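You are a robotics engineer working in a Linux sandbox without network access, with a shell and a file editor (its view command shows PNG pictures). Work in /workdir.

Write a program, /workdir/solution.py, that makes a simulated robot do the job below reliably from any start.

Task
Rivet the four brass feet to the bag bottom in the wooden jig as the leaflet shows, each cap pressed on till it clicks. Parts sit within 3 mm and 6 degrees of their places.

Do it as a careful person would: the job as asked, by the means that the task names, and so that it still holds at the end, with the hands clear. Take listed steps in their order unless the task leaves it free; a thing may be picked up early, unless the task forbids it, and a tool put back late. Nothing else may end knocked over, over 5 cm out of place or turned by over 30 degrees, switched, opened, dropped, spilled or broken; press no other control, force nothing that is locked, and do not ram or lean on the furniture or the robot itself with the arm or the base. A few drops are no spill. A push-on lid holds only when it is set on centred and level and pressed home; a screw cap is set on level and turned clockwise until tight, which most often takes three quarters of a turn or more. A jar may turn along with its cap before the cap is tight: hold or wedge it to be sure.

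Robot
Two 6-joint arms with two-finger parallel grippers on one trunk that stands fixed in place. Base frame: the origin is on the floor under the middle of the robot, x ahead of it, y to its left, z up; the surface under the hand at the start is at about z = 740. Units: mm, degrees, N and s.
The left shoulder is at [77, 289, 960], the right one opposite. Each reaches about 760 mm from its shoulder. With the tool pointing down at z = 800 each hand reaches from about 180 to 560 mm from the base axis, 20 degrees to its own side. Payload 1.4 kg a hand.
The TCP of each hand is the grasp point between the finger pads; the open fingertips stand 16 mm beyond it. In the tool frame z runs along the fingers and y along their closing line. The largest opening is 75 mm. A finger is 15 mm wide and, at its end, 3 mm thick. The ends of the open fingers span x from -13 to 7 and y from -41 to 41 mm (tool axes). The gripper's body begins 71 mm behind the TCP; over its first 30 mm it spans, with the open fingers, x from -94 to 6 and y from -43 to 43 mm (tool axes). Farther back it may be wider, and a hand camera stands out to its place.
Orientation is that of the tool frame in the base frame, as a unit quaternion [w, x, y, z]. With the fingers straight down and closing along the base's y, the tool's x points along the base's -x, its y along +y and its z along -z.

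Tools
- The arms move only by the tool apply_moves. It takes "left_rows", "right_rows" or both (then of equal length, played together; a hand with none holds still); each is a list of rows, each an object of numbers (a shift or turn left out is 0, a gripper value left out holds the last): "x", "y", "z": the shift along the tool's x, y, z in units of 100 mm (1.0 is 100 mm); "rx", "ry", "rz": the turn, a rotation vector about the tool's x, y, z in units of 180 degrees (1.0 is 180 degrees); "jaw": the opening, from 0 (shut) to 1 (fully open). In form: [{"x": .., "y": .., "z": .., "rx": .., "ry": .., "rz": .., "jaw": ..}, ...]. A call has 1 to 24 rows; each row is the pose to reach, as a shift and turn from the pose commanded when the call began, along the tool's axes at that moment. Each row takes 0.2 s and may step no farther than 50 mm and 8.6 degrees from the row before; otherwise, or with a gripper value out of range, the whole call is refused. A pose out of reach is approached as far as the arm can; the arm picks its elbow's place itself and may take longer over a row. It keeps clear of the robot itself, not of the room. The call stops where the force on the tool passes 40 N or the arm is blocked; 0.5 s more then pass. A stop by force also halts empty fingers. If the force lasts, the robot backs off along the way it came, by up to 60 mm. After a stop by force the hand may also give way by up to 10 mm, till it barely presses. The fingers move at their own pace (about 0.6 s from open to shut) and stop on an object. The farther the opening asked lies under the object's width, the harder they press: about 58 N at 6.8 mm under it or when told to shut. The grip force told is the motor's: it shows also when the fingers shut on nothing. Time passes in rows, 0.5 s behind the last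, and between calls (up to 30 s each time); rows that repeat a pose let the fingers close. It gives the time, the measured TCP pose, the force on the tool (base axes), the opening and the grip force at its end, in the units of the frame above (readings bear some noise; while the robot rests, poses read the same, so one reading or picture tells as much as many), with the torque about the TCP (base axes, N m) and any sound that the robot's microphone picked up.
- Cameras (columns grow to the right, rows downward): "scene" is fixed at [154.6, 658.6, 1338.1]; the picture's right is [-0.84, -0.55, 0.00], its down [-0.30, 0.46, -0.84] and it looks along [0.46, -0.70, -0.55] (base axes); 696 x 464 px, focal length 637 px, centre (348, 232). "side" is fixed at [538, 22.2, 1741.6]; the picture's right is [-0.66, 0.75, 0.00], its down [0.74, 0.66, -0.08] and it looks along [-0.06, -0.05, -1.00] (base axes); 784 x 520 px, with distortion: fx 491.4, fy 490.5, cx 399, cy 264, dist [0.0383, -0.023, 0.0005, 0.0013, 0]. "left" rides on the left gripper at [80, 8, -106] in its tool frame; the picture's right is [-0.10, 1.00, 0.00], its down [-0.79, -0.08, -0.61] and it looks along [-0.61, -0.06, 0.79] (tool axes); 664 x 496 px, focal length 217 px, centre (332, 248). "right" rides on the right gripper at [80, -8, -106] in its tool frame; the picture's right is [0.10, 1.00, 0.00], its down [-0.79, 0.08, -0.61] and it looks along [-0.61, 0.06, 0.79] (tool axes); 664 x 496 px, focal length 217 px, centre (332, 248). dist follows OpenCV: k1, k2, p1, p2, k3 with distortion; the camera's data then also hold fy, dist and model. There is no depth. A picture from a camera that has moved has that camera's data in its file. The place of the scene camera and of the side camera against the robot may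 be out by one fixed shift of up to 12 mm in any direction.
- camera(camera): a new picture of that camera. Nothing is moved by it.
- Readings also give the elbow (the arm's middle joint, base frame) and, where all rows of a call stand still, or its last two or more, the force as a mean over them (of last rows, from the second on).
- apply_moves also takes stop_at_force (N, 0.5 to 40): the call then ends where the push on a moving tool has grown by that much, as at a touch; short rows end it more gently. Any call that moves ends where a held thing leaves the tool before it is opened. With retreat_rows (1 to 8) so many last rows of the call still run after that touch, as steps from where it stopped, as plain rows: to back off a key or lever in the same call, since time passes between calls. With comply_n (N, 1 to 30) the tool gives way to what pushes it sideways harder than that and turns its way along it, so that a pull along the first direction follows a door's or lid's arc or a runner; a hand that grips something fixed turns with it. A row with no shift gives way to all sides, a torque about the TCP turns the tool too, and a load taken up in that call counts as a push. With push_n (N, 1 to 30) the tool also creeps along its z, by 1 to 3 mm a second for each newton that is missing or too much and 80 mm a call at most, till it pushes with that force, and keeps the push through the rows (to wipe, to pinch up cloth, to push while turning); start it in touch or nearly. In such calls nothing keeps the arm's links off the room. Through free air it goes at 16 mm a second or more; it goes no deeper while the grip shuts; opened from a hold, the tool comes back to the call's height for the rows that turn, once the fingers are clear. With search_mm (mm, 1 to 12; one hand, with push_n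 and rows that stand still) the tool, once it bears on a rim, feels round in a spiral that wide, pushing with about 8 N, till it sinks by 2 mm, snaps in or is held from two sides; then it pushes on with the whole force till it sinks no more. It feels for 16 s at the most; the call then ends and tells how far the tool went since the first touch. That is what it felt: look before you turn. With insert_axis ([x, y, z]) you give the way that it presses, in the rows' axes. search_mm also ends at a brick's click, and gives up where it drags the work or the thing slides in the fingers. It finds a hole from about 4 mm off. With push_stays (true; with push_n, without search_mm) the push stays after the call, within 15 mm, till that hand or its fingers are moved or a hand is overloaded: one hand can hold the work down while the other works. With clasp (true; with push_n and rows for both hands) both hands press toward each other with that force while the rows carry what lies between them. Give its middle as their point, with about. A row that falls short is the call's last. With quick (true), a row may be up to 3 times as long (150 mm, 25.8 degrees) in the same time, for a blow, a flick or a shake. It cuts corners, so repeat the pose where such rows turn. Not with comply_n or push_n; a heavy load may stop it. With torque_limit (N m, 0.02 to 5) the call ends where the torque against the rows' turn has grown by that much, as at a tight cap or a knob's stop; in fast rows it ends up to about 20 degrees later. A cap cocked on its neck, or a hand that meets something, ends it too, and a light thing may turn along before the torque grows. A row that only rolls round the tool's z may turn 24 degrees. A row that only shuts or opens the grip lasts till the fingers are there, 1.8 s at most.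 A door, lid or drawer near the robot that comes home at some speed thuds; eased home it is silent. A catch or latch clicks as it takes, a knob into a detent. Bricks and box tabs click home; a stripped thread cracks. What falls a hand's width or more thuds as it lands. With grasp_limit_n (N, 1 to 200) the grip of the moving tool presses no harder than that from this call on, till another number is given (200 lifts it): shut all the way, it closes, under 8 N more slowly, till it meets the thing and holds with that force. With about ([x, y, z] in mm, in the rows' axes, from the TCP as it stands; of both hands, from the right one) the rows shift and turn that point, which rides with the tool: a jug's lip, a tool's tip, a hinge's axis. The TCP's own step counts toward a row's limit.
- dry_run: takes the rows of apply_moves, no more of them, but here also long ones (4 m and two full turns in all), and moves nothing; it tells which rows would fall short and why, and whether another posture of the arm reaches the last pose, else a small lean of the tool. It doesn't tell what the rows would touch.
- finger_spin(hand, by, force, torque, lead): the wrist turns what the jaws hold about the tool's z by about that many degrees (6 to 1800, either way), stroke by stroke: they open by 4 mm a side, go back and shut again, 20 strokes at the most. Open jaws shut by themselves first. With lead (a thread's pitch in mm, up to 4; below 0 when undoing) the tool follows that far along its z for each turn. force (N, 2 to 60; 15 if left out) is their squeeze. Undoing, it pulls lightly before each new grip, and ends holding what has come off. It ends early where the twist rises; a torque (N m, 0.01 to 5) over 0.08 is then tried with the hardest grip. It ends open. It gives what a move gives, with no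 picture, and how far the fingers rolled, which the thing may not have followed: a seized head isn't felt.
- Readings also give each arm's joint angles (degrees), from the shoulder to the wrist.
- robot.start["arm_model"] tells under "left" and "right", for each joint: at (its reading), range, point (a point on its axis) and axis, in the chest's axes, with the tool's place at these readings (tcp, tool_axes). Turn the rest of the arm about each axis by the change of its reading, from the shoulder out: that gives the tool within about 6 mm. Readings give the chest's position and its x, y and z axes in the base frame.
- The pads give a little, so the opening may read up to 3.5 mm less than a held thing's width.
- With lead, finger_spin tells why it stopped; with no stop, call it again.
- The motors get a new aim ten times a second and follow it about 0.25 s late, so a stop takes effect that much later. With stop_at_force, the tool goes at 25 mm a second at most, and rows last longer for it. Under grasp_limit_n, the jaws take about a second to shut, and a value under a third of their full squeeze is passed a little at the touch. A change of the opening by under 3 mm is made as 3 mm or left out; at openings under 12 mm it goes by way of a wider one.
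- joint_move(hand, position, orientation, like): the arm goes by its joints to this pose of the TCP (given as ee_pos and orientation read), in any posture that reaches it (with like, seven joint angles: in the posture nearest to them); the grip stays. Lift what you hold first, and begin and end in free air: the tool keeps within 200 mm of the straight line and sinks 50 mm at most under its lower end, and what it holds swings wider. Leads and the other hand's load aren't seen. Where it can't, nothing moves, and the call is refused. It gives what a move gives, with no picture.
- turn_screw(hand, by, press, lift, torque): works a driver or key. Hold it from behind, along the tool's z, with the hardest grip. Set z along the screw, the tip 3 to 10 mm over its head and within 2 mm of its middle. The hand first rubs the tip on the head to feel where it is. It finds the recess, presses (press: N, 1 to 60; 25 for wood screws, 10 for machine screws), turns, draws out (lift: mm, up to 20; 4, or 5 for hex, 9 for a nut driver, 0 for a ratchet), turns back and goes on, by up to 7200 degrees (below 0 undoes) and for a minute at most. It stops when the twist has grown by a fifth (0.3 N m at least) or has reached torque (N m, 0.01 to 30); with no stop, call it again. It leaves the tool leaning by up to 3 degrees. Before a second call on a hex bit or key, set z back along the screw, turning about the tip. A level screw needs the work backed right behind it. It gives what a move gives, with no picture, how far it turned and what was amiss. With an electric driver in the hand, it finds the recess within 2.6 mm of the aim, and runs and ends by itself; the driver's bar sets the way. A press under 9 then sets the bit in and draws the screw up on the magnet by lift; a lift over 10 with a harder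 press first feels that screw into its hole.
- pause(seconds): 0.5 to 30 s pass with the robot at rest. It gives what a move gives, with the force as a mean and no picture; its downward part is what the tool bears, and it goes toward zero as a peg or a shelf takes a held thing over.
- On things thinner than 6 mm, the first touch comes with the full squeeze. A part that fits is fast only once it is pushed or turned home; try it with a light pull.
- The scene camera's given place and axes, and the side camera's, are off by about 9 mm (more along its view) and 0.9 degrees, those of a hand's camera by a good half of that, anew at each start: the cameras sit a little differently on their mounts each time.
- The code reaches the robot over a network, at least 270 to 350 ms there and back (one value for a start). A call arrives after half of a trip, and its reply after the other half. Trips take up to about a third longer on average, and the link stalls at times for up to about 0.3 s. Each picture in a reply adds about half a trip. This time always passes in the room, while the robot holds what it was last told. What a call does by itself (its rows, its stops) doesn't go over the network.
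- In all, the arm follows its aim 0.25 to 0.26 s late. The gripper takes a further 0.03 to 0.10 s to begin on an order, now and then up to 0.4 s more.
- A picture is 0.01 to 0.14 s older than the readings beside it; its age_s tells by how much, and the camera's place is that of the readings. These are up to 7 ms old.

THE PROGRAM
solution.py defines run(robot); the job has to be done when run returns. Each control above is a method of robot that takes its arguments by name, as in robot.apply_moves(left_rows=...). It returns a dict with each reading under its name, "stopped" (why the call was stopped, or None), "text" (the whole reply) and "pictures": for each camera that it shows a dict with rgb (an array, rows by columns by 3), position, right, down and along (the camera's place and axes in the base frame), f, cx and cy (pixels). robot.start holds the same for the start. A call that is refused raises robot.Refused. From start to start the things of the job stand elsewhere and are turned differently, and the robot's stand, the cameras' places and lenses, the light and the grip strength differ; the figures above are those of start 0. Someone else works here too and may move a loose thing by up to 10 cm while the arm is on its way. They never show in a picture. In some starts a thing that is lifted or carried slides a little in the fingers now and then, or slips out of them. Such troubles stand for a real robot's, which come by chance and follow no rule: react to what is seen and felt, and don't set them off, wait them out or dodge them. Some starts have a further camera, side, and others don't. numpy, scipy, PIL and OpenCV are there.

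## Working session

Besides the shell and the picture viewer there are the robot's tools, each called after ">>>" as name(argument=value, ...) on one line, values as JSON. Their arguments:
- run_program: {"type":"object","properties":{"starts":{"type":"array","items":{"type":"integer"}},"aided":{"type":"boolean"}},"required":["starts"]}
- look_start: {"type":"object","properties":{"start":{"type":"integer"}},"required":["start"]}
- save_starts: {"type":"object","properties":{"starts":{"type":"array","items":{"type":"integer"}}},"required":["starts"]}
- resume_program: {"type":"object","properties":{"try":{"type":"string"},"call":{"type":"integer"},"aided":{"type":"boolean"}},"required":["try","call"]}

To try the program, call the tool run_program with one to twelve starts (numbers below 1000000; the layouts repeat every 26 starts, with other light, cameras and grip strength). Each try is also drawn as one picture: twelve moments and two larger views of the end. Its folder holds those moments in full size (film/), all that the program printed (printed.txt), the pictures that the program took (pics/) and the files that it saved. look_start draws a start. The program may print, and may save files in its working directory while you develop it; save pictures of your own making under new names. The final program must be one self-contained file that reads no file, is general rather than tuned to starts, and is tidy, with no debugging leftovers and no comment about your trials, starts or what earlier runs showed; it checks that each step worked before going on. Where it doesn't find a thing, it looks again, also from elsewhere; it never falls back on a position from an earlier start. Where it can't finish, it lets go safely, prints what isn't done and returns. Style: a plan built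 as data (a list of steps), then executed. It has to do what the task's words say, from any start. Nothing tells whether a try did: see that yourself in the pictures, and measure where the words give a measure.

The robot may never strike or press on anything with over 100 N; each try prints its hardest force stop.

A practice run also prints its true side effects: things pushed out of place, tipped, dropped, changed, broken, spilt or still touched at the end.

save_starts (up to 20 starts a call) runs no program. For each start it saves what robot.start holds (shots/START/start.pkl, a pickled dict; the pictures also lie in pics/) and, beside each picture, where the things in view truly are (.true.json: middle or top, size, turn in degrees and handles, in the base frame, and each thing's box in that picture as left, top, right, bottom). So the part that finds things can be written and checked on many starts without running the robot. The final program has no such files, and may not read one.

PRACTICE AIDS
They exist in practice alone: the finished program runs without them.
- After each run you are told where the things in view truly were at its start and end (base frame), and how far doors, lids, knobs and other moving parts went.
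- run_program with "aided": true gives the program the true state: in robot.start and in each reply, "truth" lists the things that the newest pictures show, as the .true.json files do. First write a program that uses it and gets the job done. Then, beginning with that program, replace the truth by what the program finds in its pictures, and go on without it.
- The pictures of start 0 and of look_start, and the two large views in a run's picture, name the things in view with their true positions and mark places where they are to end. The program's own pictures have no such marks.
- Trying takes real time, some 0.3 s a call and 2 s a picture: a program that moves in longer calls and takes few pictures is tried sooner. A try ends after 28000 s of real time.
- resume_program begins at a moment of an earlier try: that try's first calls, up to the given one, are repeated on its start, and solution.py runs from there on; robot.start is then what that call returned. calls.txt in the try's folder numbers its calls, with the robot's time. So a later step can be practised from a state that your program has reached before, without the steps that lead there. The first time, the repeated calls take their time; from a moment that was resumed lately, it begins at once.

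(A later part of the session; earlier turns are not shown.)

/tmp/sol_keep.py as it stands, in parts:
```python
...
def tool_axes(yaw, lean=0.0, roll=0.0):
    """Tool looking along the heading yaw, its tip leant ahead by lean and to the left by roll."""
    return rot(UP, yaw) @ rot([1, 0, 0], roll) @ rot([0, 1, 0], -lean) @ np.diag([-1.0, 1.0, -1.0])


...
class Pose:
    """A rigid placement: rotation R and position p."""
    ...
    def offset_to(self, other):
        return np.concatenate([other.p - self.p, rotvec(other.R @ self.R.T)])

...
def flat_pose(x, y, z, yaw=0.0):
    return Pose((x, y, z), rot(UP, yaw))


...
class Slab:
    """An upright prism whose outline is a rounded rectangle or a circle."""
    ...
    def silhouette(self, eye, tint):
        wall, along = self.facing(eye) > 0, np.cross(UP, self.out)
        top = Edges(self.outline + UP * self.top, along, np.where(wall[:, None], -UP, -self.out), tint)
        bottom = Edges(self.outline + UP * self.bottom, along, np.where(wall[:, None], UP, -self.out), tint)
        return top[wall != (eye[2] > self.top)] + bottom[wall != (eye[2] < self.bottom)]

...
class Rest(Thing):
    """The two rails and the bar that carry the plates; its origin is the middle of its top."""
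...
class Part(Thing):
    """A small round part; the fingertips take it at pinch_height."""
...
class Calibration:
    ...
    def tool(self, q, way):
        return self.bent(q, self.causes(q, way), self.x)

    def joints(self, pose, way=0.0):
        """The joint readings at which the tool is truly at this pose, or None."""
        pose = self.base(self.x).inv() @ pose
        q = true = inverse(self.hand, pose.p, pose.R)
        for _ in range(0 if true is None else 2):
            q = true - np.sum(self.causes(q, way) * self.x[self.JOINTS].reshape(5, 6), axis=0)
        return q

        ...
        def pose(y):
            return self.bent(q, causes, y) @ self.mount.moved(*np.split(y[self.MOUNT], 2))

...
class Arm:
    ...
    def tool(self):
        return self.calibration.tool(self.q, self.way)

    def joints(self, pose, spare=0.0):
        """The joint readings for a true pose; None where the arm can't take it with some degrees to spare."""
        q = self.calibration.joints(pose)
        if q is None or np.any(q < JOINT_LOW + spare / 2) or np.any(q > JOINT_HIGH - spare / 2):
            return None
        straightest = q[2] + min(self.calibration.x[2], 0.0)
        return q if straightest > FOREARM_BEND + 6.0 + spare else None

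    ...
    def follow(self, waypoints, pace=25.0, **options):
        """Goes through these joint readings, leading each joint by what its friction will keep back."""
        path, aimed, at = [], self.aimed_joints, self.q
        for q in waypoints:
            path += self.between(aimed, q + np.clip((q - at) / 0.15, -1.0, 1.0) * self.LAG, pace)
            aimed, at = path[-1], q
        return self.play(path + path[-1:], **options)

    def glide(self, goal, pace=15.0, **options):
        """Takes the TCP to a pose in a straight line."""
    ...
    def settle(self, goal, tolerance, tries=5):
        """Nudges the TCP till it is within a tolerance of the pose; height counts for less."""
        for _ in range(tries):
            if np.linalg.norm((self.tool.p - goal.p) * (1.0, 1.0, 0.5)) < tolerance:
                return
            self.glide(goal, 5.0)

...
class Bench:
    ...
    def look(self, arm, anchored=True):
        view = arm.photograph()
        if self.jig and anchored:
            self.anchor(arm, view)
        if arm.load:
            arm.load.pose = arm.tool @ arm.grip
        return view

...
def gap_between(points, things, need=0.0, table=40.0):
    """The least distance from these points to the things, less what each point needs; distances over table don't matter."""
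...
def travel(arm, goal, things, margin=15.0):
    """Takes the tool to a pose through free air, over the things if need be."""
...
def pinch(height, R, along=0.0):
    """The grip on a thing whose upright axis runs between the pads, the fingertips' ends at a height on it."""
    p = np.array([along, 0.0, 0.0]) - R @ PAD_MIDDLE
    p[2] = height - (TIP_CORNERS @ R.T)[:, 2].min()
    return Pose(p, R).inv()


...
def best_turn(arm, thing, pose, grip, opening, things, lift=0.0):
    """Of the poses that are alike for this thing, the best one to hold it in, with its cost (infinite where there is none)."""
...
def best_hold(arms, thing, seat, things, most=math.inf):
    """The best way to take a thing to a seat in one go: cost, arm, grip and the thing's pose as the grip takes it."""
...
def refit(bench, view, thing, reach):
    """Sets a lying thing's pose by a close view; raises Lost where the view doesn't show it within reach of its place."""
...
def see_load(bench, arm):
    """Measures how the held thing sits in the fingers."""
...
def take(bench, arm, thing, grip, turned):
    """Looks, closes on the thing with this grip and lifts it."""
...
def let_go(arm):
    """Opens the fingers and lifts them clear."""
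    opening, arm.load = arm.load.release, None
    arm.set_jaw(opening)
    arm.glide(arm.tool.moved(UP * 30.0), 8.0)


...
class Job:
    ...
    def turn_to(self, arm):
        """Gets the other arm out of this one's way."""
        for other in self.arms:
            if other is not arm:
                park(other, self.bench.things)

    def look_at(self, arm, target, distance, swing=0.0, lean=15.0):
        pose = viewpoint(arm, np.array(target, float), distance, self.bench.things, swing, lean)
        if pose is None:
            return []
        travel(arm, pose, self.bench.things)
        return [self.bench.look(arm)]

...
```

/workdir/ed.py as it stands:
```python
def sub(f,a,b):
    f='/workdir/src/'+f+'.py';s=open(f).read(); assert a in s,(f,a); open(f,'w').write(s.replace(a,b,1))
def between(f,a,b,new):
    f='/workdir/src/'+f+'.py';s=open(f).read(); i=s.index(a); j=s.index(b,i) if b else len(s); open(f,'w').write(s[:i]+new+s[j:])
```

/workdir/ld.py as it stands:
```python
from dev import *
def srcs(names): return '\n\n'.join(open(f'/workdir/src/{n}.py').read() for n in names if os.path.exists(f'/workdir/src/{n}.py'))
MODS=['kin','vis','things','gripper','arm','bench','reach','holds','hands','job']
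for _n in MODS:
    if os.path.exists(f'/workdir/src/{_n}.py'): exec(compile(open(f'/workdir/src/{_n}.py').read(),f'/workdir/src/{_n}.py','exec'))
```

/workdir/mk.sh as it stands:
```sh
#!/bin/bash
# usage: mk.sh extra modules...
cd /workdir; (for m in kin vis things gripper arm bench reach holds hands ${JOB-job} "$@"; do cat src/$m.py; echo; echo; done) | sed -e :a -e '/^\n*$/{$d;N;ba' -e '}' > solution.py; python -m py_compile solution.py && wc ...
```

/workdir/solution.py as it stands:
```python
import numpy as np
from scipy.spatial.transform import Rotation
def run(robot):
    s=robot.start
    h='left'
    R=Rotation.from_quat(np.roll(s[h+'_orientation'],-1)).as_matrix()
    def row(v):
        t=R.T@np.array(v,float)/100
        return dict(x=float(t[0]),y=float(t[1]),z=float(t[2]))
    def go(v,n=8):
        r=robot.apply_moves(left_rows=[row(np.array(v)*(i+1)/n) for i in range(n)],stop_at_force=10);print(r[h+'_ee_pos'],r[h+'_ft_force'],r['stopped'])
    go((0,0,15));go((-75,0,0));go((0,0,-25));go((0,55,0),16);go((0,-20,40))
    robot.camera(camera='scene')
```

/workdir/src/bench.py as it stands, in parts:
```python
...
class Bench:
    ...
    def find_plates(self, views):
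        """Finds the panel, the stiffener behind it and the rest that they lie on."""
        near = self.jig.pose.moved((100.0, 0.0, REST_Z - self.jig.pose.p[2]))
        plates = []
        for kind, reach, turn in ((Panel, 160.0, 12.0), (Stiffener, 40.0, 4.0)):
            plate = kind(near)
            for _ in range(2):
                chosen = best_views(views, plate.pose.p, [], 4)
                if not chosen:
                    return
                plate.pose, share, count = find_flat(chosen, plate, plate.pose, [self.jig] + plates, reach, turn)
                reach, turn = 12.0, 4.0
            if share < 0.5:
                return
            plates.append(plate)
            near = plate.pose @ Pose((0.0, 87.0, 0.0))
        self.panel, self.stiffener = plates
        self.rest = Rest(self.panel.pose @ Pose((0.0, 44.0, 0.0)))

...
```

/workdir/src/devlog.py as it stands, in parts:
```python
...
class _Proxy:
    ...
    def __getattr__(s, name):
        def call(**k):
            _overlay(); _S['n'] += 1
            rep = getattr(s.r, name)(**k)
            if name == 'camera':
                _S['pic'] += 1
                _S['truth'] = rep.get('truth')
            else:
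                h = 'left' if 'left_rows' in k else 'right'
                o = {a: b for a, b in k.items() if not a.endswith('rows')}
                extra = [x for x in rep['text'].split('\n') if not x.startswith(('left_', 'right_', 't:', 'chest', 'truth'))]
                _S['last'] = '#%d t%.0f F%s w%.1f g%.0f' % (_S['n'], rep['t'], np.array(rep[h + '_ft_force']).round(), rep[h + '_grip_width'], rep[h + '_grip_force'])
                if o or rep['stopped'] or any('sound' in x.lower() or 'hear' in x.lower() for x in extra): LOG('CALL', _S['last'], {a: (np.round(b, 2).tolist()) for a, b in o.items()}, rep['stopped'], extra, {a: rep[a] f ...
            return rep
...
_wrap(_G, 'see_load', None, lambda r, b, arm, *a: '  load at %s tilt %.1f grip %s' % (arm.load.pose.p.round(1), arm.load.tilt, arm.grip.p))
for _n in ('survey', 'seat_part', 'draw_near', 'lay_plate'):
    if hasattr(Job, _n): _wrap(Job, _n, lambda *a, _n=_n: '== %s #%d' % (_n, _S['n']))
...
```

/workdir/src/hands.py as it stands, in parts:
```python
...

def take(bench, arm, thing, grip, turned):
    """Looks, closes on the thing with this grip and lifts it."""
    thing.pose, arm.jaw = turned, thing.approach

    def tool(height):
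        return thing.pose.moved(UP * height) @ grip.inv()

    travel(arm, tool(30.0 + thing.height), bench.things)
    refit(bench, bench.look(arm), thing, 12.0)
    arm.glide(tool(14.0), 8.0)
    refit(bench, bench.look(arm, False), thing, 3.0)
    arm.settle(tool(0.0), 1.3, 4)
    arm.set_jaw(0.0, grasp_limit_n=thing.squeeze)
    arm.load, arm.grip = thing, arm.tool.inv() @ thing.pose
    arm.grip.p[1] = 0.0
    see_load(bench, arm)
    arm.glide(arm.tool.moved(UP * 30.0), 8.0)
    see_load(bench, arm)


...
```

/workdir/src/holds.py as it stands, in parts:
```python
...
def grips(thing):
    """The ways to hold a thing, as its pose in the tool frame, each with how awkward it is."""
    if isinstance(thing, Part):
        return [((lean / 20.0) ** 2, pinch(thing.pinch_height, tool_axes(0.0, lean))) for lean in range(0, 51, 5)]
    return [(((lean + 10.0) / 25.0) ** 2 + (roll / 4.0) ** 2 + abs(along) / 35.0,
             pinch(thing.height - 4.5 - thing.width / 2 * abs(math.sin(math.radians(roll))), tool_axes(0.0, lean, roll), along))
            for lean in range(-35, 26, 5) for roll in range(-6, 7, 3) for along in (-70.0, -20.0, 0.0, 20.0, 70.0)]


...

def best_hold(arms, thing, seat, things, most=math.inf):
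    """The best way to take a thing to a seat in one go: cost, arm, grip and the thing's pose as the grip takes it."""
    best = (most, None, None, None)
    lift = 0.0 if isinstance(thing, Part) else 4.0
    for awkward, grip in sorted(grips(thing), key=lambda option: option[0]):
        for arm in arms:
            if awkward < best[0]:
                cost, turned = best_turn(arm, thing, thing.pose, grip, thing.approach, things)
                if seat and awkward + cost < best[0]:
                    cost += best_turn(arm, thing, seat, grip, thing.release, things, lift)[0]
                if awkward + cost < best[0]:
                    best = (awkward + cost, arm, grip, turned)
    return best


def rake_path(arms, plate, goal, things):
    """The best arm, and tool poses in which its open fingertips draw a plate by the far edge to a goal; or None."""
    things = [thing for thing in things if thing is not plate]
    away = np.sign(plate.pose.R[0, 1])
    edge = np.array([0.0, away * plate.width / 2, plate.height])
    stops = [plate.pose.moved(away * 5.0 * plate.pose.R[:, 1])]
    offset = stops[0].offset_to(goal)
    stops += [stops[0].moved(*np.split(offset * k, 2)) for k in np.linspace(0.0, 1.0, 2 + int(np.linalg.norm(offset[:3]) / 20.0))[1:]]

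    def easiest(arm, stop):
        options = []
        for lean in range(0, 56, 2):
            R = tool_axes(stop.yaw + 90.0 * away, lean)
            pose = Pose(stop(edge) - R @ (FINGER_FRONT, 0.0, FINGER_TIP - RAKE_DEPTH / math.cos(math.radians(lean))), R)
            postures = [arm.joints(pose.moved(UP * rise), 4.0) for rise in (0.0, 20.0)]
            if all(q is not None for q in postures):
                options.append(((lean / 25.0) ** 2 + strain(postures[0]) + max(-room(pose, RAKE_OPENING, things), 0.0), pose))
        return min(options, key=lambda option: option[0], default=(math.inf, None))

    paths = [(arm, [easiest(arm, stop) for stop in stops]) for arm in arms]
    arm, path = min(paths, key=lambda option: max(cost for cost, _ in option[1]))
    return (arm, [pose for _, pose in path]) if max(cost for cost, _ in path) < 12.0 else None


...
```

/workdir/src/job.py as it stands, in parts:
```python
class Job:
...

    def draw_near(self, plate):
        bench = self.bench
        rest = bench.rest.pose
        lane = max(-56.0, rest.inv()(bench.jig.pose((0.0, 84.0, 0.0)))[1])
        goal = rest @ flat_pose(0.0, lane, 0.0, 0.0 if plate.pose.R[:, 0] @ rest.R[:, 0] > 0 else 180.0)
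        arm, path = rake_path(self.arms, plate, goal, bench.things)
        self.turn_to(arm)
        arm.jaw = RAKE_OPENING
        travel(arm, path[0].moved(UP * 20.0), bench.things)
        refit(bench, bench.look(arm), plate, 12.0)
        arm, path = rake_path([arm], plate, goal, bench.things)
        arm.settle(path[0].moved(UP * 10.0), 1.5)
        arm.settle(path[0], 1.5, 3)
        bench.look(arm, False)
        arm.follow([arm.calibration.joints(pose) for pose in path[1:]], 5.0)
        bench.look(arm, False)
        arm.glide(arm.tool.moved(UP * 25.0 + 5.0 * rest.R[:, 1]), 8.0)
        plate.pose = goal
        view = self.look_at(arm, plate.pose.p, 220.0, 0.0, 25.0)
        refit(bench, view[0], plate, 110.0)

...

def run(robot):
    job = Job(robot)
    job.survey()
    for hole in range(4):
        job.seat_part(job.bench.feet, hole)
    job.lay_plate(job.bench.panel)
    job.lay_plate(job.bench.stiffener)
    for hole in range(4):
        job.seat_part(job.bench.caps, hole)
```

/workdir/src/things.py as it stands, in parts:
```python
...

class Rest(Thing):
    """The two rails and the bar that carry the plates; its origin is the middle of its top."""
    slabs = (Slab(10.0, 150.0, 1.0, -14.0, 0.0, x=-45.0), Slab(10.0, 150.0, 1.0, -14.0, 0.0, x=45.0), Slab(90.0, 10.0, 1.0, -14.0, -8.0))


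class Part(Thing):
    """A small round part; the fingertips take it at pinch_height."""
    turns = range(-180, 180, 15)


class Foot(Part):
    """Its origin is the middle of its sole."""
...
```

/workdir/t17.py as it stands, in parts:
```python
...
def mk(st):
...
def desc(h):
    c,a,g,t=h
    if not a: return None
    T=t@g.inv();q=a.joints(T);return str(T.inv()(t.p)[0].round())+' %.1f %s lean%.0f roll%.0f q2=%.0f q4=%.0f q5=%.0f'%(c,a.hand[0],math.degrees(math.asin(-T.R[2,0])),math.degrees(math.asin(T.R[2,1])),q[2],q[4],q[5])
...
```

```bash
cd /workdir; cat > e2.py <<'EOF'
from ed import *
between('things','class Rest(Thing)','class Part(Thing)','''class Rest(Thing):
    """The two rails and the bar that carry the plates; its origin is the middle of its top."""
    name, width, height = "rest", 10.0, 0.0
    approach, release, squeeze, turns = 28.0, 22.0, 40.0, (0.0, 180.0)
    slabs = (Slab(width, 150.0, 1.0, -14.0, 0.0, x=-45.0), Slab(width, 150.0, 1.0, -14.0, 0.0, x=45.0), Slab(90.0, 10.0, 1.0, -14.0, -8.0))

    def edges(self, eye):
        return self.slabs[0].silhouette(eye, WOOD) + self.slabs[1].silhouette(eye, WOOD)


''')
sub('holds','''    return [(((lean + 10.0)''','''    if isinstance(thing, Rest):
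        return [((lean / 25.0) ** 2 + 0.1 * (depth + 10.0) + abs(along + 45.0) / 50.0, pinch(depth, tool_axes(90.0, lean)) @ Pose((rail, -along, 0.0)))
                for lean in range(0, 46, 5) for rail in (-45.0, 45.0)
                for along, depth in ((-62.0, -10.0), (-45.0, -10.0), (-28.0, -10.0), (-3.0, -6.0), (0.0, -6.0), (3.0, -6.0))]
    return [(((lean + 10.0)''')
sub('holds','def rake_path','''def best_slide(arms, rest, plate, seat, things, most):
    """Where to slide the rest so that a plate on it goes well to its seat: the cost and the rest's new pose, or None."""
    load = [thing for thing in things if isinstance(thing, Plate) and rest.carries(thing)]
    others = [thing for thing in things if thing is not rest and thing not in load]
    points = np.vstack([rest.hull] + [(rest.pose.inv() @ thing.pose)(thing.hull) for thing in load])
    need = min(gap_between(rest.pose(points), others) - 1.0, 7.0)
    slides = [(1.0 + (aside / 70.0) ** 2 + (turn / 30.0) ** 2, side * aside, side * turn, arm)
              for arm in arms for side in [SIDE[arm.hand]] for aside in (0.0, 25.0, 50.0, 75.0, 100.0) for turn in (0.0, 7.0, 14.0, 21.0, 28.0)]
    best = (most, None)
    for bother, aside, turn, arm in sorted(slides, key=lambda slide: slide[0]):
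        for back in np.arange(-50.0, 1.0, 4.0)[:(13 if bother < best[0] else 0)]:
            way = [rest.pose.moved(k * np.array([back, aside, 0.0]), k * turn * UP) for k in (1.0, 0.75, 0.5, 0.25)]
            if all(gap_between(pose(points), others, table=10.0) > need for pose in way):
                moved = [type(thing)(way[0] @ rest.pose.inv() @ thing.pose) for thing in [rest] + load]
                cost = bother + best_hold([arm], moved[1 + load.index(plate)], seat, others + moved, best[0] - bother)[0]
                best = (cost, way[0]) if cost < best[0] - 1e-6 else best
                break
    return best


def rake_path''')
sub('things','''        return self.slabs[0].silhouette(eye, WOOD) + self.slabs[1].silhouette(eye, WOOD)
''','''        return self.slabs[0].silhouette(eye, WOOD) + self.slabs[1].silhouette(eye, WOOD)

    def carries(self, plate):
        return bool(np.all(np.abs(self.pose.inv()(plate.pose.p)) < (45.0, 75.0, 3.0)))
''')
sub('bench','Pose((0.0, 44.0, 0.0))','Pose((0.0, 45.0, 0.0))')
EOF
python e2.py; cat > t28.py <<'EOF'
from t17 import *
for st in O:
    b=mk(st);print(st,'jig',b.jig.pose.p.round(),'rest',b.rest.pose.p.round(),round(b.rest.pose.yaw),'leaf gap',round(gap_between(b.stiffener.pose(b.stiffener.hull),b.leaflets,table=100)))
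    for p,hole in zip(b.feet,HOLES): p.pose=b.jig.pose@Pose(hole+UP*p.seat_height)
    for kind in (b.panel,b.stiffener):
        t0=time.time()
        seat=b.jig.pose@Pose(UP*kind.seat_height);h=best_hold(arms,kind,seat,b.things);print('  ',kind.name,desc(h))
        if h[0]>4:
            c,goal=best_slide(arms,b.rest,kind,seat,b.things,min(h[0],12))
            if goal:
                print('     slide',round(c,1),b.rest.pose.offset_to(goal).round(), 'rest hold',desc(best_hold(arms,b.rest,None,b.things)),best_hold(arms,b.rest,None,b.things)[2] and best_hold(arms,b.rest,None,b.things)[2].p.round())
                for t in (b.panel,b.stiffener):
                    if b.rest.carries(t): t.pose=goal@b.rest.pose.inv()@t.pose
                b.rest.pose=goal
                print('     ',desc(best_hold(arms,kind,seat,b.things)),round(time.time()-t0,1))
            else: print('     NO SLIDE',round(time.time()-t0,1))
        kind.pose=seat
EOF
OMP_NUM_THREADS=1 python t28.py
```

```text
1 jig [461.  80. 756.] rest [600.  88. 754.] -93 leaf gap 26
   red panel 1.0 2.2 l lean-10 roll-0 q2=46 q4=80 q5=102
   stiffener None
     slide 5.6 [-6. 50.  0. -0.  0. 21.] rest hold -44.0 1.5 l lean15 roll-0 q2=54 q4=94 q5=15 [-44. -45.  19.]
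      -1.0 3.6 l lean-25 roll-0 q2=37 q4=67 q5=114 5.5
2 jig [511. -19. 756.] rest [653.  15. 754.] -92 leaf gap 25
   red panel 57.0 7.3 r lean-35 roll3 q2=31 q4=57 q5=106
     slide 5.9 [-22.  75.   0.   0.   0.   7.] rest hold 0.0 7.5 r lean45 roll-0 q2=44 q4=111 q5=23 [ 0. 45. 13.]
      19.0 3.7 l lean-20 roll-0 q2=44 q4=71 q5=106 7.0
   stiffener None
     slide 6.7 [-18.   0.   0.   0.   0.  14.] rest hold -43.0 1.8 l lean20 roll-0 q2=51 q4=98 q5=22 [-43. -45.  23.]
      66.0 5.4 l lean-20 roll-0 q2=35 q4=72 q5=114 3.1
4 jig [461.  79. 756.] rest [598.  70. 754.] -89 leaf gap 53
   red panel 1.0 2.3 l lean-10 roll0 q2=48 q4=81 q5=109
   stiffener None
     slide 5.7 [-6. 25.  0. -0.  0. 14.] rest hold -44.0 1.5 l lean15 roll-0 q2=52 q4=96 q5=21 [-44. -45.  19.]
      17.0 4.3 l lean-25 roll-0 q2=34 q4=67 q5=114 4.8
9 jig [462.  80. 756.] rest [603. 197. 754.] -90 leaf gap 29
   red panel 1.0 1.9 l lean-0 roll-0 q2=40 q4=90 q5=-73
   stiffener None
     slide 3.9 [-38.   0.   0.   0.  -0.  21.] rest hold -45.0 1.3 l lean10 roll0 q2=55 q4=91 q5=6 [-45. -45.  15.]
      1.0 2.5 l lean-10 roll-0 q2=48 q4=81 q5=113 8.6
12 jig [ 511. -120.  756.] rest [ 650. -125.  754.] -96 leaf gap 39
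   red panel 1.0 3.4 r lean-20 roll3 q2=40 q4=71 q5=105
   stiffener None
     slide 7.7 [ -2. -50.   0.   0.   0. -21.] rest hold -43.0 1.7 r lean20 roll0 q2=45 q4=97 q5=20 [-43.  45.  23.]
      60.0 5.7 r lean-30 roll-0 q2=38 q4=62 q5=112 3.8
13 jig [461. -70. 756.] rest [ 597. -134.  754.] -92 leaf gap 34
   red panel 1.0 2.1 r lean-5 roll0 q2=55 q4=85 q5=104
   stiffener None
     slide 5.2 [ -2.   0.   0.   0.   0. -14.] rest hold -45.0 1.3 r lean10 roll0 q2=52 q4=93 q5=15 [-45.  45.  15.]
      -1.0 4.0 r lean-30 roll-0 q2=37 q4=62 q5=112 3.3
14 jig [511. -20. 756.] rest [662.  -4. 754.] -93 leaf gap 38
   red panel 57.0 7.7 r lean-35 roll3 q2=26 q4=57 q5=105
     slide 5.7 [-18. -50.   0.   0.   0.  -7.] rest hold 2.0 7.5 r lean45 roll0 q2=43 q4=111 q5=22 [ 2. 45. 11.]
      18.0 4.2 r lean-25 roll0 q2=45 q4=67 q5=115 6.6
   stiffener None
     NO SLIDE 2.2
17 jig [ 511. -121.  756.] rest [ 654. -120.  754.] -90 leaf gap 37
   red panel 1.0 5.3 r lean-20 roll6 q2=34 q4=71 q5=99
     slide 4.2 [ -6. -25.   0.  -0.  -0. -14.] rest hold 0.0 5.4 r lean30 roll-0 q2=38 q4=97 q5=12 [ 0. 45. 13.]
      0.0 2.9 r lean-15 roll-0 q2=40 q4=76 q5=113 6.9
   stiffener None
     slide 6.7 [ -2. -25.   0.  -0.  -0. -14.] rest hold -43.0 1.8 r lean20 roll-0 q2=51 q4=99 q5=26 [-43.  45.  23.]
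      63.0 5.3 r lean-25 roll-0 q2=38 q4=67 q5=115 3.6
```

```bash
cd /workdir; cat > e3.py <<'EOF'
from ed import *
between('job','    def draw_near','def run(robot)','''    def rake(self, plate, goal, arm, path):
        bench = self.bench
        self.turn_to(arm)
        arm.jaw = RAKE_OPENING
        travel(arm, path[0].moved(UP * 20.0), bench.things)
        refit(bench, bench.look(arm), plate, 12.0)
        arm, path = rake_path([arm], plate, goal, bench.things)
        arm.settle(path[0].moved(UP * 10.0), 1.5)
        arm.settle(path[0], 1.5, 3)
        bench.look(arm, False)
        arm.follow([arm.calibration.joints(pose) for pose in path[1:]], 5.0)
        bench.look(arm, False)
        arm.glide(arm.tool.moved(UP * 25.0 + 5.0 * bench.rest.pose.R[:, 1]), 8.0)
        plate.pose = goal
        view = self.look_at(arm, plate.pose.p, 220.0, 0.0, 25.0)
        refit(bench, view[0], plate, 110.0)

    def slide_rest(self, goal):
        bench, rest = self.bench, self.bench.rest
        riders = [(plate, rest.pose.inv() @ plate.pose) for plate in (bench.panel, bench.stiffener) if rest.carries(plate)]
        fixed = [thing for thing in bench.things if thing not in [plate for plate, _ in riders]]
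        cost, arm, grip, turned = best_hold(self.arms, rest, goal, bench.things, seat_things=fixed)
        self.turn_to(arm)
        take(bench, arm, rest, grip, turned, 0.0)
        arm.glide(goal.moved(UP * 0.5) @ arm.grip.inv(), 5.0)
        for plate, place in riders:
            plate.pose = rest.pose @ place
        let_go(arm)
        view = self.look_at(arm, rest.pose.p, 220.0, 0.0, 25.0)
        for thing in [plate for plate, _ in riders] + [rest]:
            thing.pose = flat_pose(*thing.pose.p[:2], REST_Z, thing.pose.yaw)
            refit(bench, view[0], thing, 12.0)

    def lay_plate(self, plate):
        bench = self.bench
        seat = bench.jig.pose @ Pose(UP * plate.seat_height)
        for _ in range(3):
            cost, arm, grip, turned = best_hold(self.arms, plate, seat, bench.things)
            if cost < 4.0:
                break
            rest = bench.rest.pose
            lane = max(-56.0, rest.inv()(bench.jig.pose((0.0, 84.0, 0.0)))[1])
            goal = rest @ flat_pose(0.0, lane, 0.0, 0.0 if plate.pose.R[:, 0] @ rest.R[:, 0] > 0 else 180.0)
            others = [thing for thing in bench.things if thing is not plate]
            raking = rake_path(self.arms, plate, goal, bench.things)
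            if raking and best_hold(self.arms, type(plate)(goal), seat, others, cost - 1.5)[1]:
                self.rake(plate, goal, *raking)
            elif not arm:
                self.slide_rest(best_slide(self.arms, bench.rest, plate, seat, bench.things, 15.0)[1])
            else:
                break
        self.turn_to(arm)
        take(bench, arm, plate, grip, turned)
        put(bench, arm, seat, plate.entry)
        self.look_at(arm, seat.p, 190.0)


''')
sub('holds','def best_hold(arms, thing, seat, things, most=math.inf):','def best_hold(arms, thing, seat, things, most=math.inf, seat_things=None):')
sub('holds','cost += best_turn(arm, thing, seat, grip, thing.release, things, lift)[0]','cost += best_turn(arm, thing, seat, grip, thing.release, seat_things or things, lift)[0]')
sub('hands','def take(bench, arm, thing, grip, turned):','def take(bench, arm, thing, grip, turned, lift=30.0):')
sub('hands','''    arm.grip.p[1] = 0.0
    see_load(bench, arm)
    arm.glide(arm.tool.moved(UP * 30.0), 8.0)
    see_load(bench, arm)
''','''    if not isinstance(thing, Rest):
        arm.grip.p[1] = 0.0
    see_load(bench, arm)
    if lift:
        arm.glide(arm.tool.moved(UP * lift), 8.0)
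        see_load(bench, arm)
''')
sub('devlog',"'draw_near', ","'rake', 'slide_rest', ")
sub('devlog',"if not x.startswith(('left_', 'right_', 't:', 'chest', 'truth'))]","if not x.startswith(('left_', 'right_', 't:', 'chest', 'truth', 'left joints', 'right joints'))]")
sub('devlog',"if o or rep['stopped'] or any('sound' in x.lower() or 'hear' in x.lower() for x in extra)","if o or rep['stopped'] or extra")
EOF
python e3.py; ./mk.sh devlog
```

```text
1587 solution.py
```

>>> run_program(starts=[4,13,2,14,12,7], aided=true)

```text
start 4: the program ran to its end; ended at 262 s after 149 calls; force stops 0; side effects: none; picture: runs/014_start4/film.png
truly, at the start (base frame, mm): red bottom panel middle [554.0, 69.0, 755.0], turned -89.0 degrees; bottom stiffener middle [641.0, 71.0, 756.0], turned -89.0 degrees; brass bag foot middle [473.0, 235.0, 754.0], turned 170.0 degrees; brass bag foot middle [516.0, 353.0, 754.0], turned 114.0 degrees; brass bag foot middle [459.0, 282.0, 754.0], turned 96.0 degrees; brass bag foot middle [578.0, 252.0, 754.0], turned 105.0 degrees; rivet cap middle [605.0, -72.0, 746.0], turned -73.0 degrees; rivet cap middle [377.0, 43.0, 746.0], turned -159.0 degrees; rivet cap middle [378.0, -46.0, 746.0], turned -171.0 degrees; rivet cap middle [574.0, -119.0, 746.0], turned 102.0 degrees; black cord lock plunger middle [460.0, 437.0, 763.0], turned -90.0 degrees; cord lock spring middle [460.0, 493.0, 755.0], turned -90.0 degrees; teal cord lock plunger middle [520.0, 437.0, 763.0], turned -90.0 degrees; cord lock spring middle [520.0, 493.0, 755.0], turned -90.0 degrees; spring block middle [520.0, 465.0, 746.0], turned -90.0 degrees; red cord lock plunger middle [580.0, 437.0, 763.0], turned -90.0 degrees
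truly, at the end (base frame, mm): red bottom panel middle [459.0, 80.0, 765.0], turned 90.0 degrees; bottom stiffener middle [641.0, 71.0, 756.0], turned -89.0 degrees; brass bag foot middle [475.0, 155.0, 764.0], turned 169.0 degrees; brass bag foot middle [444.0, 5.0, 764.0], turned 69.0 degrees; brass bag foot middle [475.0, 5.0, 764.0], turned 66.0 degrees; brass bag foot middle [444.0, 155.0, 764.0], turned 88.0 degrees; rivet cap middle [605.0, -72.0, 746.0], turned -73.0 degrees; rivet cap middle [377.0, 43.0, 746.0], turned -159.0 degrees; rivet cap middle [378.0, -46.0, 746.0], turned -171.0 degrees; rivet cap middle [574.0, -119.0, 746.0], turned 102.0 degrees; panel rest middle [599.0, 70.0, 747.0], turned -89.0 degrees; leaflet middle [818.0, 49.0, 873.0], turned -89.0 degrees; red cord lock plunger middle [580.0, 437.0, 763.0], turned -90.0 degrees; teal cord lock plunger middle [520.0, 437.0, 763.0], turned -90.0 degrees; black cord lock plunger middle [460.0, 437.0, 763.0], turned -90.0 degrees; spring block middle [520.0, 465.0, 746.0], turned -90.0 degrees
g
    try: r = f(*a, **k)
             ~^^^^^^^^^
  File "solution.py", line 1451, in rake
    refit(bench, bench.look(arm), plate, 12.0)
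    ~~~~~^^^^^^^^^^^^^^^^^^^^^^^^^^^^^^^^^^^^^
  File "solution.py", line 1294, in refit
    raise Lost(thing)
<run_path>.Lost: the stiffener is not where it was

calls 149 cpu 23

start 13: the program ran to its end; ended at 89 s after 40 calls; force stops 0; side effects: none; picture: runs/014_start13/film.png
truly, at the start (base frame, mm): red bottom panel middle [553.0, -132.0, 755.0], turned -92.0 degrees; bottom stiffener middle [639.0, -135.0, 756.0], turned -92.0 degrees; brass bag foot middle [380.0, -52.0, 754.0], turned 69.0 degrees; brass bag foot middle [491.0, 99.0, 754.0], turned -55.0 degrees; brass bag foot middle [500.0, 179.0, 754.0], turned 21.0 degrees; brass bag foot middle [431.0, 72.0, 754.0], turned -128.0 degrees; rivet cap middle [268.0, -41.0, 746.0], turned -16.0 degrees; rivet cap middle [365.0, -190.0, 746.0], turned 51.0 degrees; rivet cap middle [622.0, -260.0, 746.0], turned 162.0 degrees; rivet cap middle [313.0, -121.0, 746.0], turned -116.0 degrees; cord lock spring middle [460.0, 343.0, 755.0], turned -90.0 degrees; black cord lock plunger middle [460.0, 287.0, 763.0], turned -90.0 degrees; cord lock spring middle [520.0, 343.0, 755.0], turned -90.0 degrees; teal cord lock plunger middle [520.0, 287.0, 763.0], turned -90.0 degrees; spring block middle [520.0, 315.0, 746.0], turned -90.0 degrees; panel rest middle [597.0, -133.0, 747.0], turned -92.0 degrees
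truly, at the end (base frame, mm): red bottom panel middle [553.0, -132.0, 755.0], turned -92.0 degrees; bottom stiffener middle [639.0, -135.0, 756.0], turned -92.0 degrees; brass bag foot middle [345.0, 1.0, 754.0], turned 72.0 degrees; brass bag foot middle [491.0, 99.0, 754.0], turned -55.0 degrees; brass bag foot middle [500.0, 179.0, 754.0], turned 21.0 degrees; brass bag foot middle [431.0, 72.0, 754.0], turned -128.0 degrees; rivet cap middle [268.0, -41.0, 746.0], turned -16.0 degrees; rivet cap middle [365.0, -190.0, 746.0], turned 51.0 degrees; rivet cap middle [622.0, -260.0, 746.0], turned 162.0 degrees; rivet cap middle [313.0, -121.0, 746.0], turned -116.0 degrees; panel rest middle [597.0, -133.0, 747.0], turned -92.0 degrees; cord lock spring middle [460.0, 343.0, 755.0], turned -90.0 degrees; black cord lock plunger middle [460.0, 287.0, 763.0], turned -90.0 degrees; cord lock spring middle [520.0, 343.0, 755.0], turned -90.0 degrees; spring block middle [520.0, 315.0, 746.0], turned -90.0 degrees; teal cord lock plunger middle [520.0, 287.0, 763.0], turned -90.0 degrees
ry: r = f(*a, **k)
             ~^^^^^^^^^
  File "solution.py", line 1324, in take
    refit(bench, bench.look(arm, False), thing, 3.0)
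    ~~~~~^^^^^^^^^^^^^^^^^^^^^^^^^^^^^^^^^^^^^^^^^^^
  File "solution.py", line 1294, in refit
    raise Lost(thing)
<run_path>.Lost: the foot is not where it was

calls 40 cpu 13

start 2: the program ran to its end; ended at 325 s after 181 calls; force stops 0; side effects: none; picture: runs/014_start2/film.png
truly, at the start (base frame, mm): red bottom panel middle [609.0, 17.0, 755.0], turned -92.0 degrees; bottom stiffener middle [696.0, 14.0, 756.0], turned -92.0 degrees; brass bag foot middle [402.0, -76.0, 754.0], turned 122.0 degrees; brass bag foot middle [369.0, 122.0, 754.0], turned 137.0 degrees; brass bag foot middle [447.0, 9.0, 754.0], turned 71.0 degrees; brass bag foot middle [577.0, 270.0, 754.0], turned 140.0 degrees; rivet cap middle [462.0, 105.0, 746.0], turned -53.0 degrees; rivet cap middle [512.0, -211.0, 746.0], turned 174.0 degrees; rivet cap middle [422.0, 96.0, 746.0], turned -48.0 degrees; rivet cap middle [609.0, -171.0, 746.0], turned 117.0 degrees; black cord lock plunger middle [510.0, 337.0, 763.0], turned -90.0 degrees; cord lock spring middle [510.0, 393.0, 755.0], turned -90.0 degrees; teal cord lock plunger middle [570.0, 337.0, 763.0], turned -90.0 degrees; spring block middle [570.0, 365.0, 746.0], turned -90.0 degrees; cord lock spring middle [570.0, 393.0, 755.0], turned -90.0 degrees; panel rest middle [654.0, 15.0, 747.0], turned -92.0 degrees
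truly, at the end (base frame, mm): red bottom panel middle [511.0, -21.0, 773.0], turned -92.0 degrees; bottom stiffener middle [605.0, 98.0, 756.0], turned -47.0 degrees; brass bag foot middle [525.0, -95.0, 764.0], turned 123.0 degrees; brass bag foot middle [525.0, 55.0, 764.0], turned 138.0 degrees; brass bag foot middle [493.0, -95.0, 764.0], turned 56.0 degrees; brass bag foot middle [493.0, 55.0, 764.0], turned 110.0 degrees; rivet cap middle [462.0, 105.0, 746.0], turned -53.0 degrees; rivet cap middle [512.0, -211.0, 746.0], turned 174.0 degrees; rivet cap middle [422.0, 96.0, 746.0], turned -48.0 degrees; rivet cap middle [609.0, -171.0, 746.0], turned 117.0 degrees; panel rest middle [617.0, 113.0, 747.0], turned -70.0 degrees; black cord lock plunger middle [510.0, 337.0, 763.0], turned -90.0 degrees; teal cord lock plunger middle [570.0, 337.0, 763.0], turned -90.0 degrees; red cord lock plunger middle [630.0, 337.0, 763.0], turned -90.0 degrees; spring block middle [570.0, 365.0, 746.0], turned -90.0 degrees; cord lock spring middle [510.0, 393.0, 755.0], turned -90.0 degrees
line 1555, in g
    try: r = f(*a, **k)
             ~^^^^^^^^^
  File "solution.py", line 1461, in rake
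    refit(bench, view[0], plate, 110.0)
    ~~~~~^^^^^^^^^^^^^^^^^^^^^^^^^^^^^^
  File "solution.py", line 1294, in refit
    raise Lost(thing)
<run_path>.Lost: the stiffener is not where it was

calls 181 cpu 27

start 14: the program ran to its end; ended at 245 s after 138 calls; force stops 0; side effects: feet panel is still touched; picture: runs/014_start14/film.png
truly, at the start (base frame, mm): red bottom panel middle [618.0, -2.0, 755.0], turned -93.0 degrees; bottom stiffener middle [705.0, -7.0, 756.0], turned -93.0 degrees; brass bag foot middle [422.0, 46.0, 754.0], turned 69.0 degrees; brass bag foot middle [338.0, 19.0, 754.0], turned 164.0 degrees; brass bag foot middle [434.0, -9.0, 754.0], turned 118.0 degrees; brass bag foot middle [394.0, 170.0, 754.0], turned 134.0 degrees; rivet cap middle [556.0, -155.0, 746.0], turned -70.0 degrees; rivet cap middle [742.0, -208.0, 746.0], turned -155.0 degrees; rivet cap middle [527.0, -211.0, 746.0], turned 168.0 degrees; rivet cap middle [422.0, -319.0, 746.0], turned -33.0 degrees; cord lock spring middle [510.0, 393.0, 755.0], turned -90.0 degrees; black cord lock plunger middle [510.0, 337.0, 763.0], turned -90.0 degrees; cord lock spring middle [570.0, 393.0, 755.0], turned -90.0 degrees; teal cord lock plunger middle [570.0, 337.0, 763.0], turned -90.0 degrees; spring block middle [570.0, 365.0, 746.0], turned -90.0 degrees; cord lock spring middle [630.0, 393.0, 755.0], turned -90.0 degrees
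truly, at the end (base frame, mm): red bottom panel middle [618.0, -1.0, 755.0], turned -94.0 degrees; bottom stiffener middle [705.0, -7.0, 756.0], turned -93.0 degrees; brass bag foot middle [494.0, 55.0, 764.0], turned 72.0 degrees; brass bag foot middle [526.0, -95.0, 764.0], turned 133.0 degrees; brass bag foot middle [494.0, -95.0, 764.0], turned 92.0 degrees; brass bag foot middle [525.0, 56.0, 764.0], turned 123.0 degrees; rivet cap middle [556.0, -155.0, 746.0], turned -70.0 degrees; rivet cap middle [742.0, -208.0, 746.0], turned -155.0 degrees; rivet cap middle [527.0, -211.0, 746.0], turned 168.0 degrees; rivet cap middle [422.0, -319.0, 746.0], turned -33.0 degrees; panel rest middle [663.0, -5.0, 747.0], turned -93.0 degrees; cord lock spring middle [510.0, 393.0, 755.0], turned -90.0 degrees; leaflet middle [869.0, -20.0, 873.0], turned -90.0 degrees; black cord lock plunger middle [510.0, 337.0, 763.0], turned -90.0 degrees; cord lock spring middle [570.0, 393.0, 755.0], turned -90.0 degrees; teal cord lock plunger middle [570.0, 337.0, 763.0], turned -90.0 degrees
g
    try: r = f(*a, **k)
             ~^^^^^^^^^
  File "solution.py", line 1322, in take
    refit(bench, bench.look(arm), thing, 12.0)
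    ~~~~~^^^^^^^^^^^^^^^^^^^^^^^^^^^^^^^^^^^^^
  File "solution.py", line 1294, in refit
    raise Lost(thing)
<run_path>.Lost: the red panel is not where it was

calls 138 cpu 21

start 12: the program ran to its end; ended at 155 s after 84 calls; force stops 0; side effects: none; picture: runs/014_start12/film.png
truly, at the start (base frame, mm): red bottom panel middle [606.0, -120.0, 755.0], turned -96.0 degrees; bottom stiffener middle [692.0, -128.0, 756.0], turned -96.0 degrees; brass bag foot middle [575.0, -273.0, 754.0], turned 49.0 degrees; brass bag foot middle [579.0, 176.0, 754.0], turned -79.0 degrees; brass bag foot middle [689.0, 74.0, 754.0], turned -19.0 degrees; brass bag foot middle [432.0, 15.0, 754.0], turned 29.0 degrees; rivet cap middle [399.0, -101.0, 746.0], turned -18.0 degrees; rivet cap middle [421.0, -394.0, 746.0], turned 86.0 degrees; rivet cap middle [401.0, -171.0, 746.0], turned 73.0 degrees; rivet cap middle [351.0, -332.0, 746.0], turned 91.0 degrees; cord lock spring middle [510.0, 293.0, 755.0], turned -90.0 degrees; black cord lock plunger middle [510.0, 237.0, 763.0], turned -90.0 degrees; cord lock spring middle [570.0, 293.0, 755.0], turned -90.0 degrees; spring block middle [570.0, 265.0, 746.0], turned -90.0 degrees; teal cord lock plunger middle [570.0, 237.0, 763.0], turned -90.0 degrees; cord lock spring middle [630.0, 293.0, 755.0], turned -90.0 degrees
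truly, at the end (base frame, mm): red bottom panel middle [606.0, -120.0, 755.0], turned -96.0 degrees; bottom stiffener middle [692.0, -128.0, 756.0], turned -96.0 degrees; brass bag foot middle [526.0, -45.0, 764.0], turned 80.0 degrees; brass bag foot middle [579.0, 176.0, 754.0], turned -79.0 degrees; brass bag foot middle [689.0, 74.0, 754.0], turned -19.0 degrees; brass bag foot middle [532.0, -191.0, 765.0], turned -17.0 degrees; rivet cap middle [399.0, -101.0, 746.0], turned -18.0 degrees; rivet cap middle [421.0, -394.0, 746.0], turned 86.0 degrees; rivet cap middle [401.0, -171.0, 746.0], turned 73.0 degrees; rivet cap middle [351.0, -332.0, 746.0], turned 91.0 degrees; teal cord lock plunger middle [570.0, 237.0, 763.0], turned -90.0 degrees; black cord lock plunger middle [510.0, 237.0, 763.0], turned -90.0 degrees; red cord lock plunger middle [630.0, 237.0, 763.0], turned -90.0 degrees; spring block middle [570.0, 265.0, 746.0], turned -90.0 degrees; cord lock spring middle [570.0, 293.0, 755.0], turned -90.0 degrees; cord lock spring middle [510.0, 293.0, 755.0], turned -90.0 degrees
, in g
    try: r = f(*a, **k)
             ~^^^^^^^^^
  File "solution.py", line 1322, in take
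    refit(bench, bench.look(arm), thing, 12.0)
    ~~~~~^^^^^^^^^^^^^^^^^^^^^^^^^^^^^^^^^^^^^
  File "solution.py", line 1294, in refit
    raise Lost(thing)
<run_path>.Lost: the foot is not where it was

calls 84 cpu 17

start 7: the program ran to its end; ended at 6 s after 3 calls; force stops 0; side effects: none; picture: runs/014_start7/film.png
truly, at the start (base frame, mm): red bottom panel middle [545.0, -16.0, 755.0], turned -91.0 degrees; bottom stiffener middle [632.0, -17.0, 756.0], turned -91.0 degrees; brass bag foot middle [500.0, 265.0, 754.0], turned 12.0 degrees; brass bag foot middle [311.0, 65.0, 754.0], turned -176.0 degrees; brass bag foot middle [367.0, -29.0, 754.0], turned 152.0 degrees; brass bag foot middle [572.0, 145.0, 754.0], turned -158.0 degrees; rivet cap middle [540.0, -192.0, 746.0], turned 66.0 degrees; rivet cap middle [667.0, -240.0, 746.0], turned -32.0 degrees; rivet cap middle [396.0, -224.0, 746.0], turned -10.0 degrees; rivet cap middle [306.0, -25.0, 746.0], turned -21.0 degrees; black cord lock plunger middle [460.0, 337.0, 763.0], turned -90.0 degrees; teal cord lock plunger middle [520.0, 337.0, 763.0], turned -90.0 degrees; panel rest middle [590.0, -17.0, 747.0], turned -91.0 degrees; cord lock spring middle [460.0, 393.0, 755.0], turned -90.0 degrees; spring block middle [520.0, 365.0, 746.0], turned -90.0 degrees; red cord lock plunger middle [580.0, 337.0, 763.0], turned -90.0 degrees
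truly, at the end (base frame, mm): red bottom panel middle [545.0, -16.0, 755.0], turned -91.0 degrees; bottom stiffener middle [632.0, -17.0, 756.0], turned -91.0 degrees; brass bag foot middle [500.0, 265.0, 754.0], turned 12.0 degrees; brass bag foot middle [311.0, 65.0, 754.0], turned -176.0 degrees; brass bag foot middle [367.0, -29.0, 754.0], turned 152.0 degrees; brass bag foot middle [572.0, 145.0, 754.0], turned -158.0 degrees; rivet cap middle [540.0, -192.0, 746.0], turned 66.0 degrees; rivet cap middle [667.0, -240.0, 746.0], turned -32.0 degrees; rivet cap middle [396.0, -224.0, 746.0], turned -10.0 degrees; rivet cap middle [306.0, -25.0, 746.0], turned -21.0 degrees; panel rest middle [590.0, -17.0, 747.0], turned -91.0 degrees; black cord lock plunger middle [460.0, 337.0, 763.0], turned -90.0 degrees; teal cord lock plunger middle [520.0, 337.0, 763.0], turned -90.0 degrees; red cord lock plunger middle [580.0, 337.0, 763.0], turned -90.0 degrees; spring block middle [520.0, 365.0, 746.0], turned -90.0 degrees; leaflet middle [796.0, -40.0, 873.0], turned -91.0 degrees
                  ~~~~~~~~~~~~~~~^^^^^^^^^^^^^^^^^^^^^^^
  File "solution.py", line 1555, in g
    try: r = f(*a, **k)
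             ~^^^^^^^^^
  File "solution.py", line 951, in fit_camera
    sight = jig.pose.p - base.p
            ^^^^^^^^
AttributeError: 'NoneType' object has no attribute 'pose'

calls 3 cpu 3
```

```bash
cd /workdir; lg(){ grep -v "^  File\|^    [a-z~^]*[(~^]\|^     *[~^]" runs/$1/log.txt | grep -v "  cam " | awk "/$2/{c++} c>=${3:-1}" | awk '/Traceback/{exit} {print}' | cut -c1-200; }; echo ---4; lg 014_start4 "== rake"; echo ---13; lg 014_start13 "== seat_part"; echo ---14; lg 014_start14 "== lay_plate"; echo ---12;  lg 014_start12 "== seat_part" 2 | tail -32; echo ---7; head -8 runs/014_start7/log.txt
```

```text
---4
 == rake #147
  look #149 
    fit stiffener [641.8  62.8 754. ] d[-0.11 -2.09 -0.   -0.    0.   -0.51] share 0.49 n198
  !! rake Lost('the stiffener is not where it was')
 !! lay_plate Lost('the stiffener is not where it was')
---13
== seat_part #36
 TAKE right foot at [386. -53. 740.] lean5 roll-0 yaw45 grip [ 2.8  0.  34.4] q [39. 45. 89. 39. 90. -6.]
  look #38 anchored
    fit foot [385.9 -52.7 740. ] d[ 0.06  0.12 -0.    0.   -0.   -0.  ] share 0.93 n40
  glide #39 t88 F[-0. -0.  0.] w26.4 g0 to [385.7 -52.8 788.5] err [-0.18 -0.89 -0.64  0.12  0.16  0.15]
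  look #40 
    fit foot [386.6 -51.3 740. ] d[0.7 1.4 0.  0.  0.  0. ] share 0.00 n44
  !! take Lost('the foot is not where it was')
 !! seat_part Lost('the foot is not where it was')
---14
== lay_plate #135
 TAKE right red panel at [628.  -5. 754.] lean-30 roll3 yaw-88 grip [17.5 -0.1 25.5] q [ 16.  82.  29.  51.  63. 113.]
  look #138 
    fit red panel [624.2   2.7 754. ] d[-3.64  8.18  0.   -0.   -0.    4.03] share 0.25 n157
  !! take Lost('the red panel is not where it was')
 !! lay_plate Lost('the red panel is not where it was')
---12
  glide #64 t122 F[ 2. -1. -1.] w25.7 g0 to [ 600.8 -291.1  775.1] err [ 0.31 -0.6   0.57 -0.22  0.01 -0.  ]
  CALL #65 t124 F[2. 0. 0.] w4.5 g50 {'grasp_limit_n': 30.0} None [] {}
  look #66 anchored
    fit foot [ 605.1 -292.1  740.1] d[ 2.13 -0.12  0.01  0.02  0.09 -0.  ] share 0.66 n38
    load at [ 605.1 -292.1  740.1] tilt 0.1 grip [ 4.78 -0.11 35.9 ]
  glide #67 t126 F[ 0.  1. -2.] w4.7 g31 to [ 600.5 -291.9  806. ] err [-1.06 -0.79 -1.87 -0.14  0.35 -0.05]
  look #68 anchored
    fit foot [ 604.  -292.5  768.7] d[ 0.31  0.04  0.   -0.    0.01  0.  ] share 0.78 n37
    load at [ 604.  -292.5  768.7] tilt 0.4 grip [ 4.48 -0.07 35.98]
 PUT foot at [545.3 -65.9 750.6]
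  look #70 anchored
    fit foot [543.4 -64.9 776.1] d[ 0.31  0.22  0.   -0.01  0.01  0.  ] share 0.69 n36
    load at [543.4 -64.9 776.1] tilt 0.1 grip [ 4.11 -0.05 36.08]
  glide #71 t132 F[ 0. -1.  0.] w4.6 g32 to [540.6 -68.7 797.9] err [ 0.07  0.   -0.85 -0.19  0.1   0.12]
  look #72 anchored
    fit foot [545.3 -65.1 761.5] d[ 0.49  0.34  0.   -0.01  0.    0.  ] share 0.71 n35
    load at [545.3 -65.1 761.5] tilt 0.2 grip [ 3.53 -0.02 36.23]
  glide #73 t134 F[ 0. -0.  1.] w4.6 g31 to [540.1 -69.  794.4] err [ 0.72  0.37  2.35 -0.13  0.02 -0.08]
  glide #74 t135 F[ 2.  2. -0.] w4.6 g31 to [540.1 -69.  794.4] err [-0.04  0.78 -1.16  0.12 -0.04  0.06]
  glide #75 t136 F[0. 1. 0.] w4.6 g32 to [540.1 -69.  794.4] err [-0.02  0.22 -1.44  0.09  0.09 -0.03]
  glide #76 t138 F[ 2. -0.  1.] w4.6 g31 to [540.1 -69.  785. ] err [ 1.65  1.02  0.59  0.17 -0.15 -0.01]
  look #77 anchored
    fit foot [546.3 -65.  750.3] d[-0.24 -0.15 -0.    0.02 -0.03  0.  ] share 0.27 n22
    load at [546.3 -65.  750.3] tilt 0.3 grip [ 3.81 -0.02 36.16]
  glide #79 t142 F[ 0.  0. -0.] w17.6 g0 to [540.7 -68.7 815.3] err [ 0.72  0.3  -2.32 -0.2   0.21  0.  ]
 look #81 anchored
== seat_part #81
 TAKE left foot at [589. 157. 740.] lean10 roll0 yaw-15 grip [ 4.6  0.  34.6] q [14. 71. 39. 57. 89. -2.]
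  look #84 
    fit foot [592.2 145.6 740. ] d[  2.8 -11.2   0.    0.    0.    0. ] share 0.00 n42
  !! take Lost('the foot is not where it was')
 !! seat_part Lost('the foot is not where it was')
---7
== survey #0
 look #3 
   fit jig [485.8 -45.3 756. ] d[  5.76 -75.28   0.     0.    -0.    -1.08] share 0.53 n326
   cam [ 15.16  -7.06 -15.22   0.31   1.82   0.18] share 0.72 n299
   fit jig [494.3 103.4 756. ] d[  8.54 148.69  -0.    -0.     0.    -4.06] share 0.20 n393
   cam [ 7.92 -2.99 -7.25  0.97  0.15 -2.12] share 0.25 n390
   fit jig [485.8 -45.3 756. ] d[  -8.54 -148.69    0.      0.     -0.      4.06] share 0.53 n326
   cam [ 15.16  -7.06 -15.22   0.31   1.82   0.18] share 0.72 n299
```

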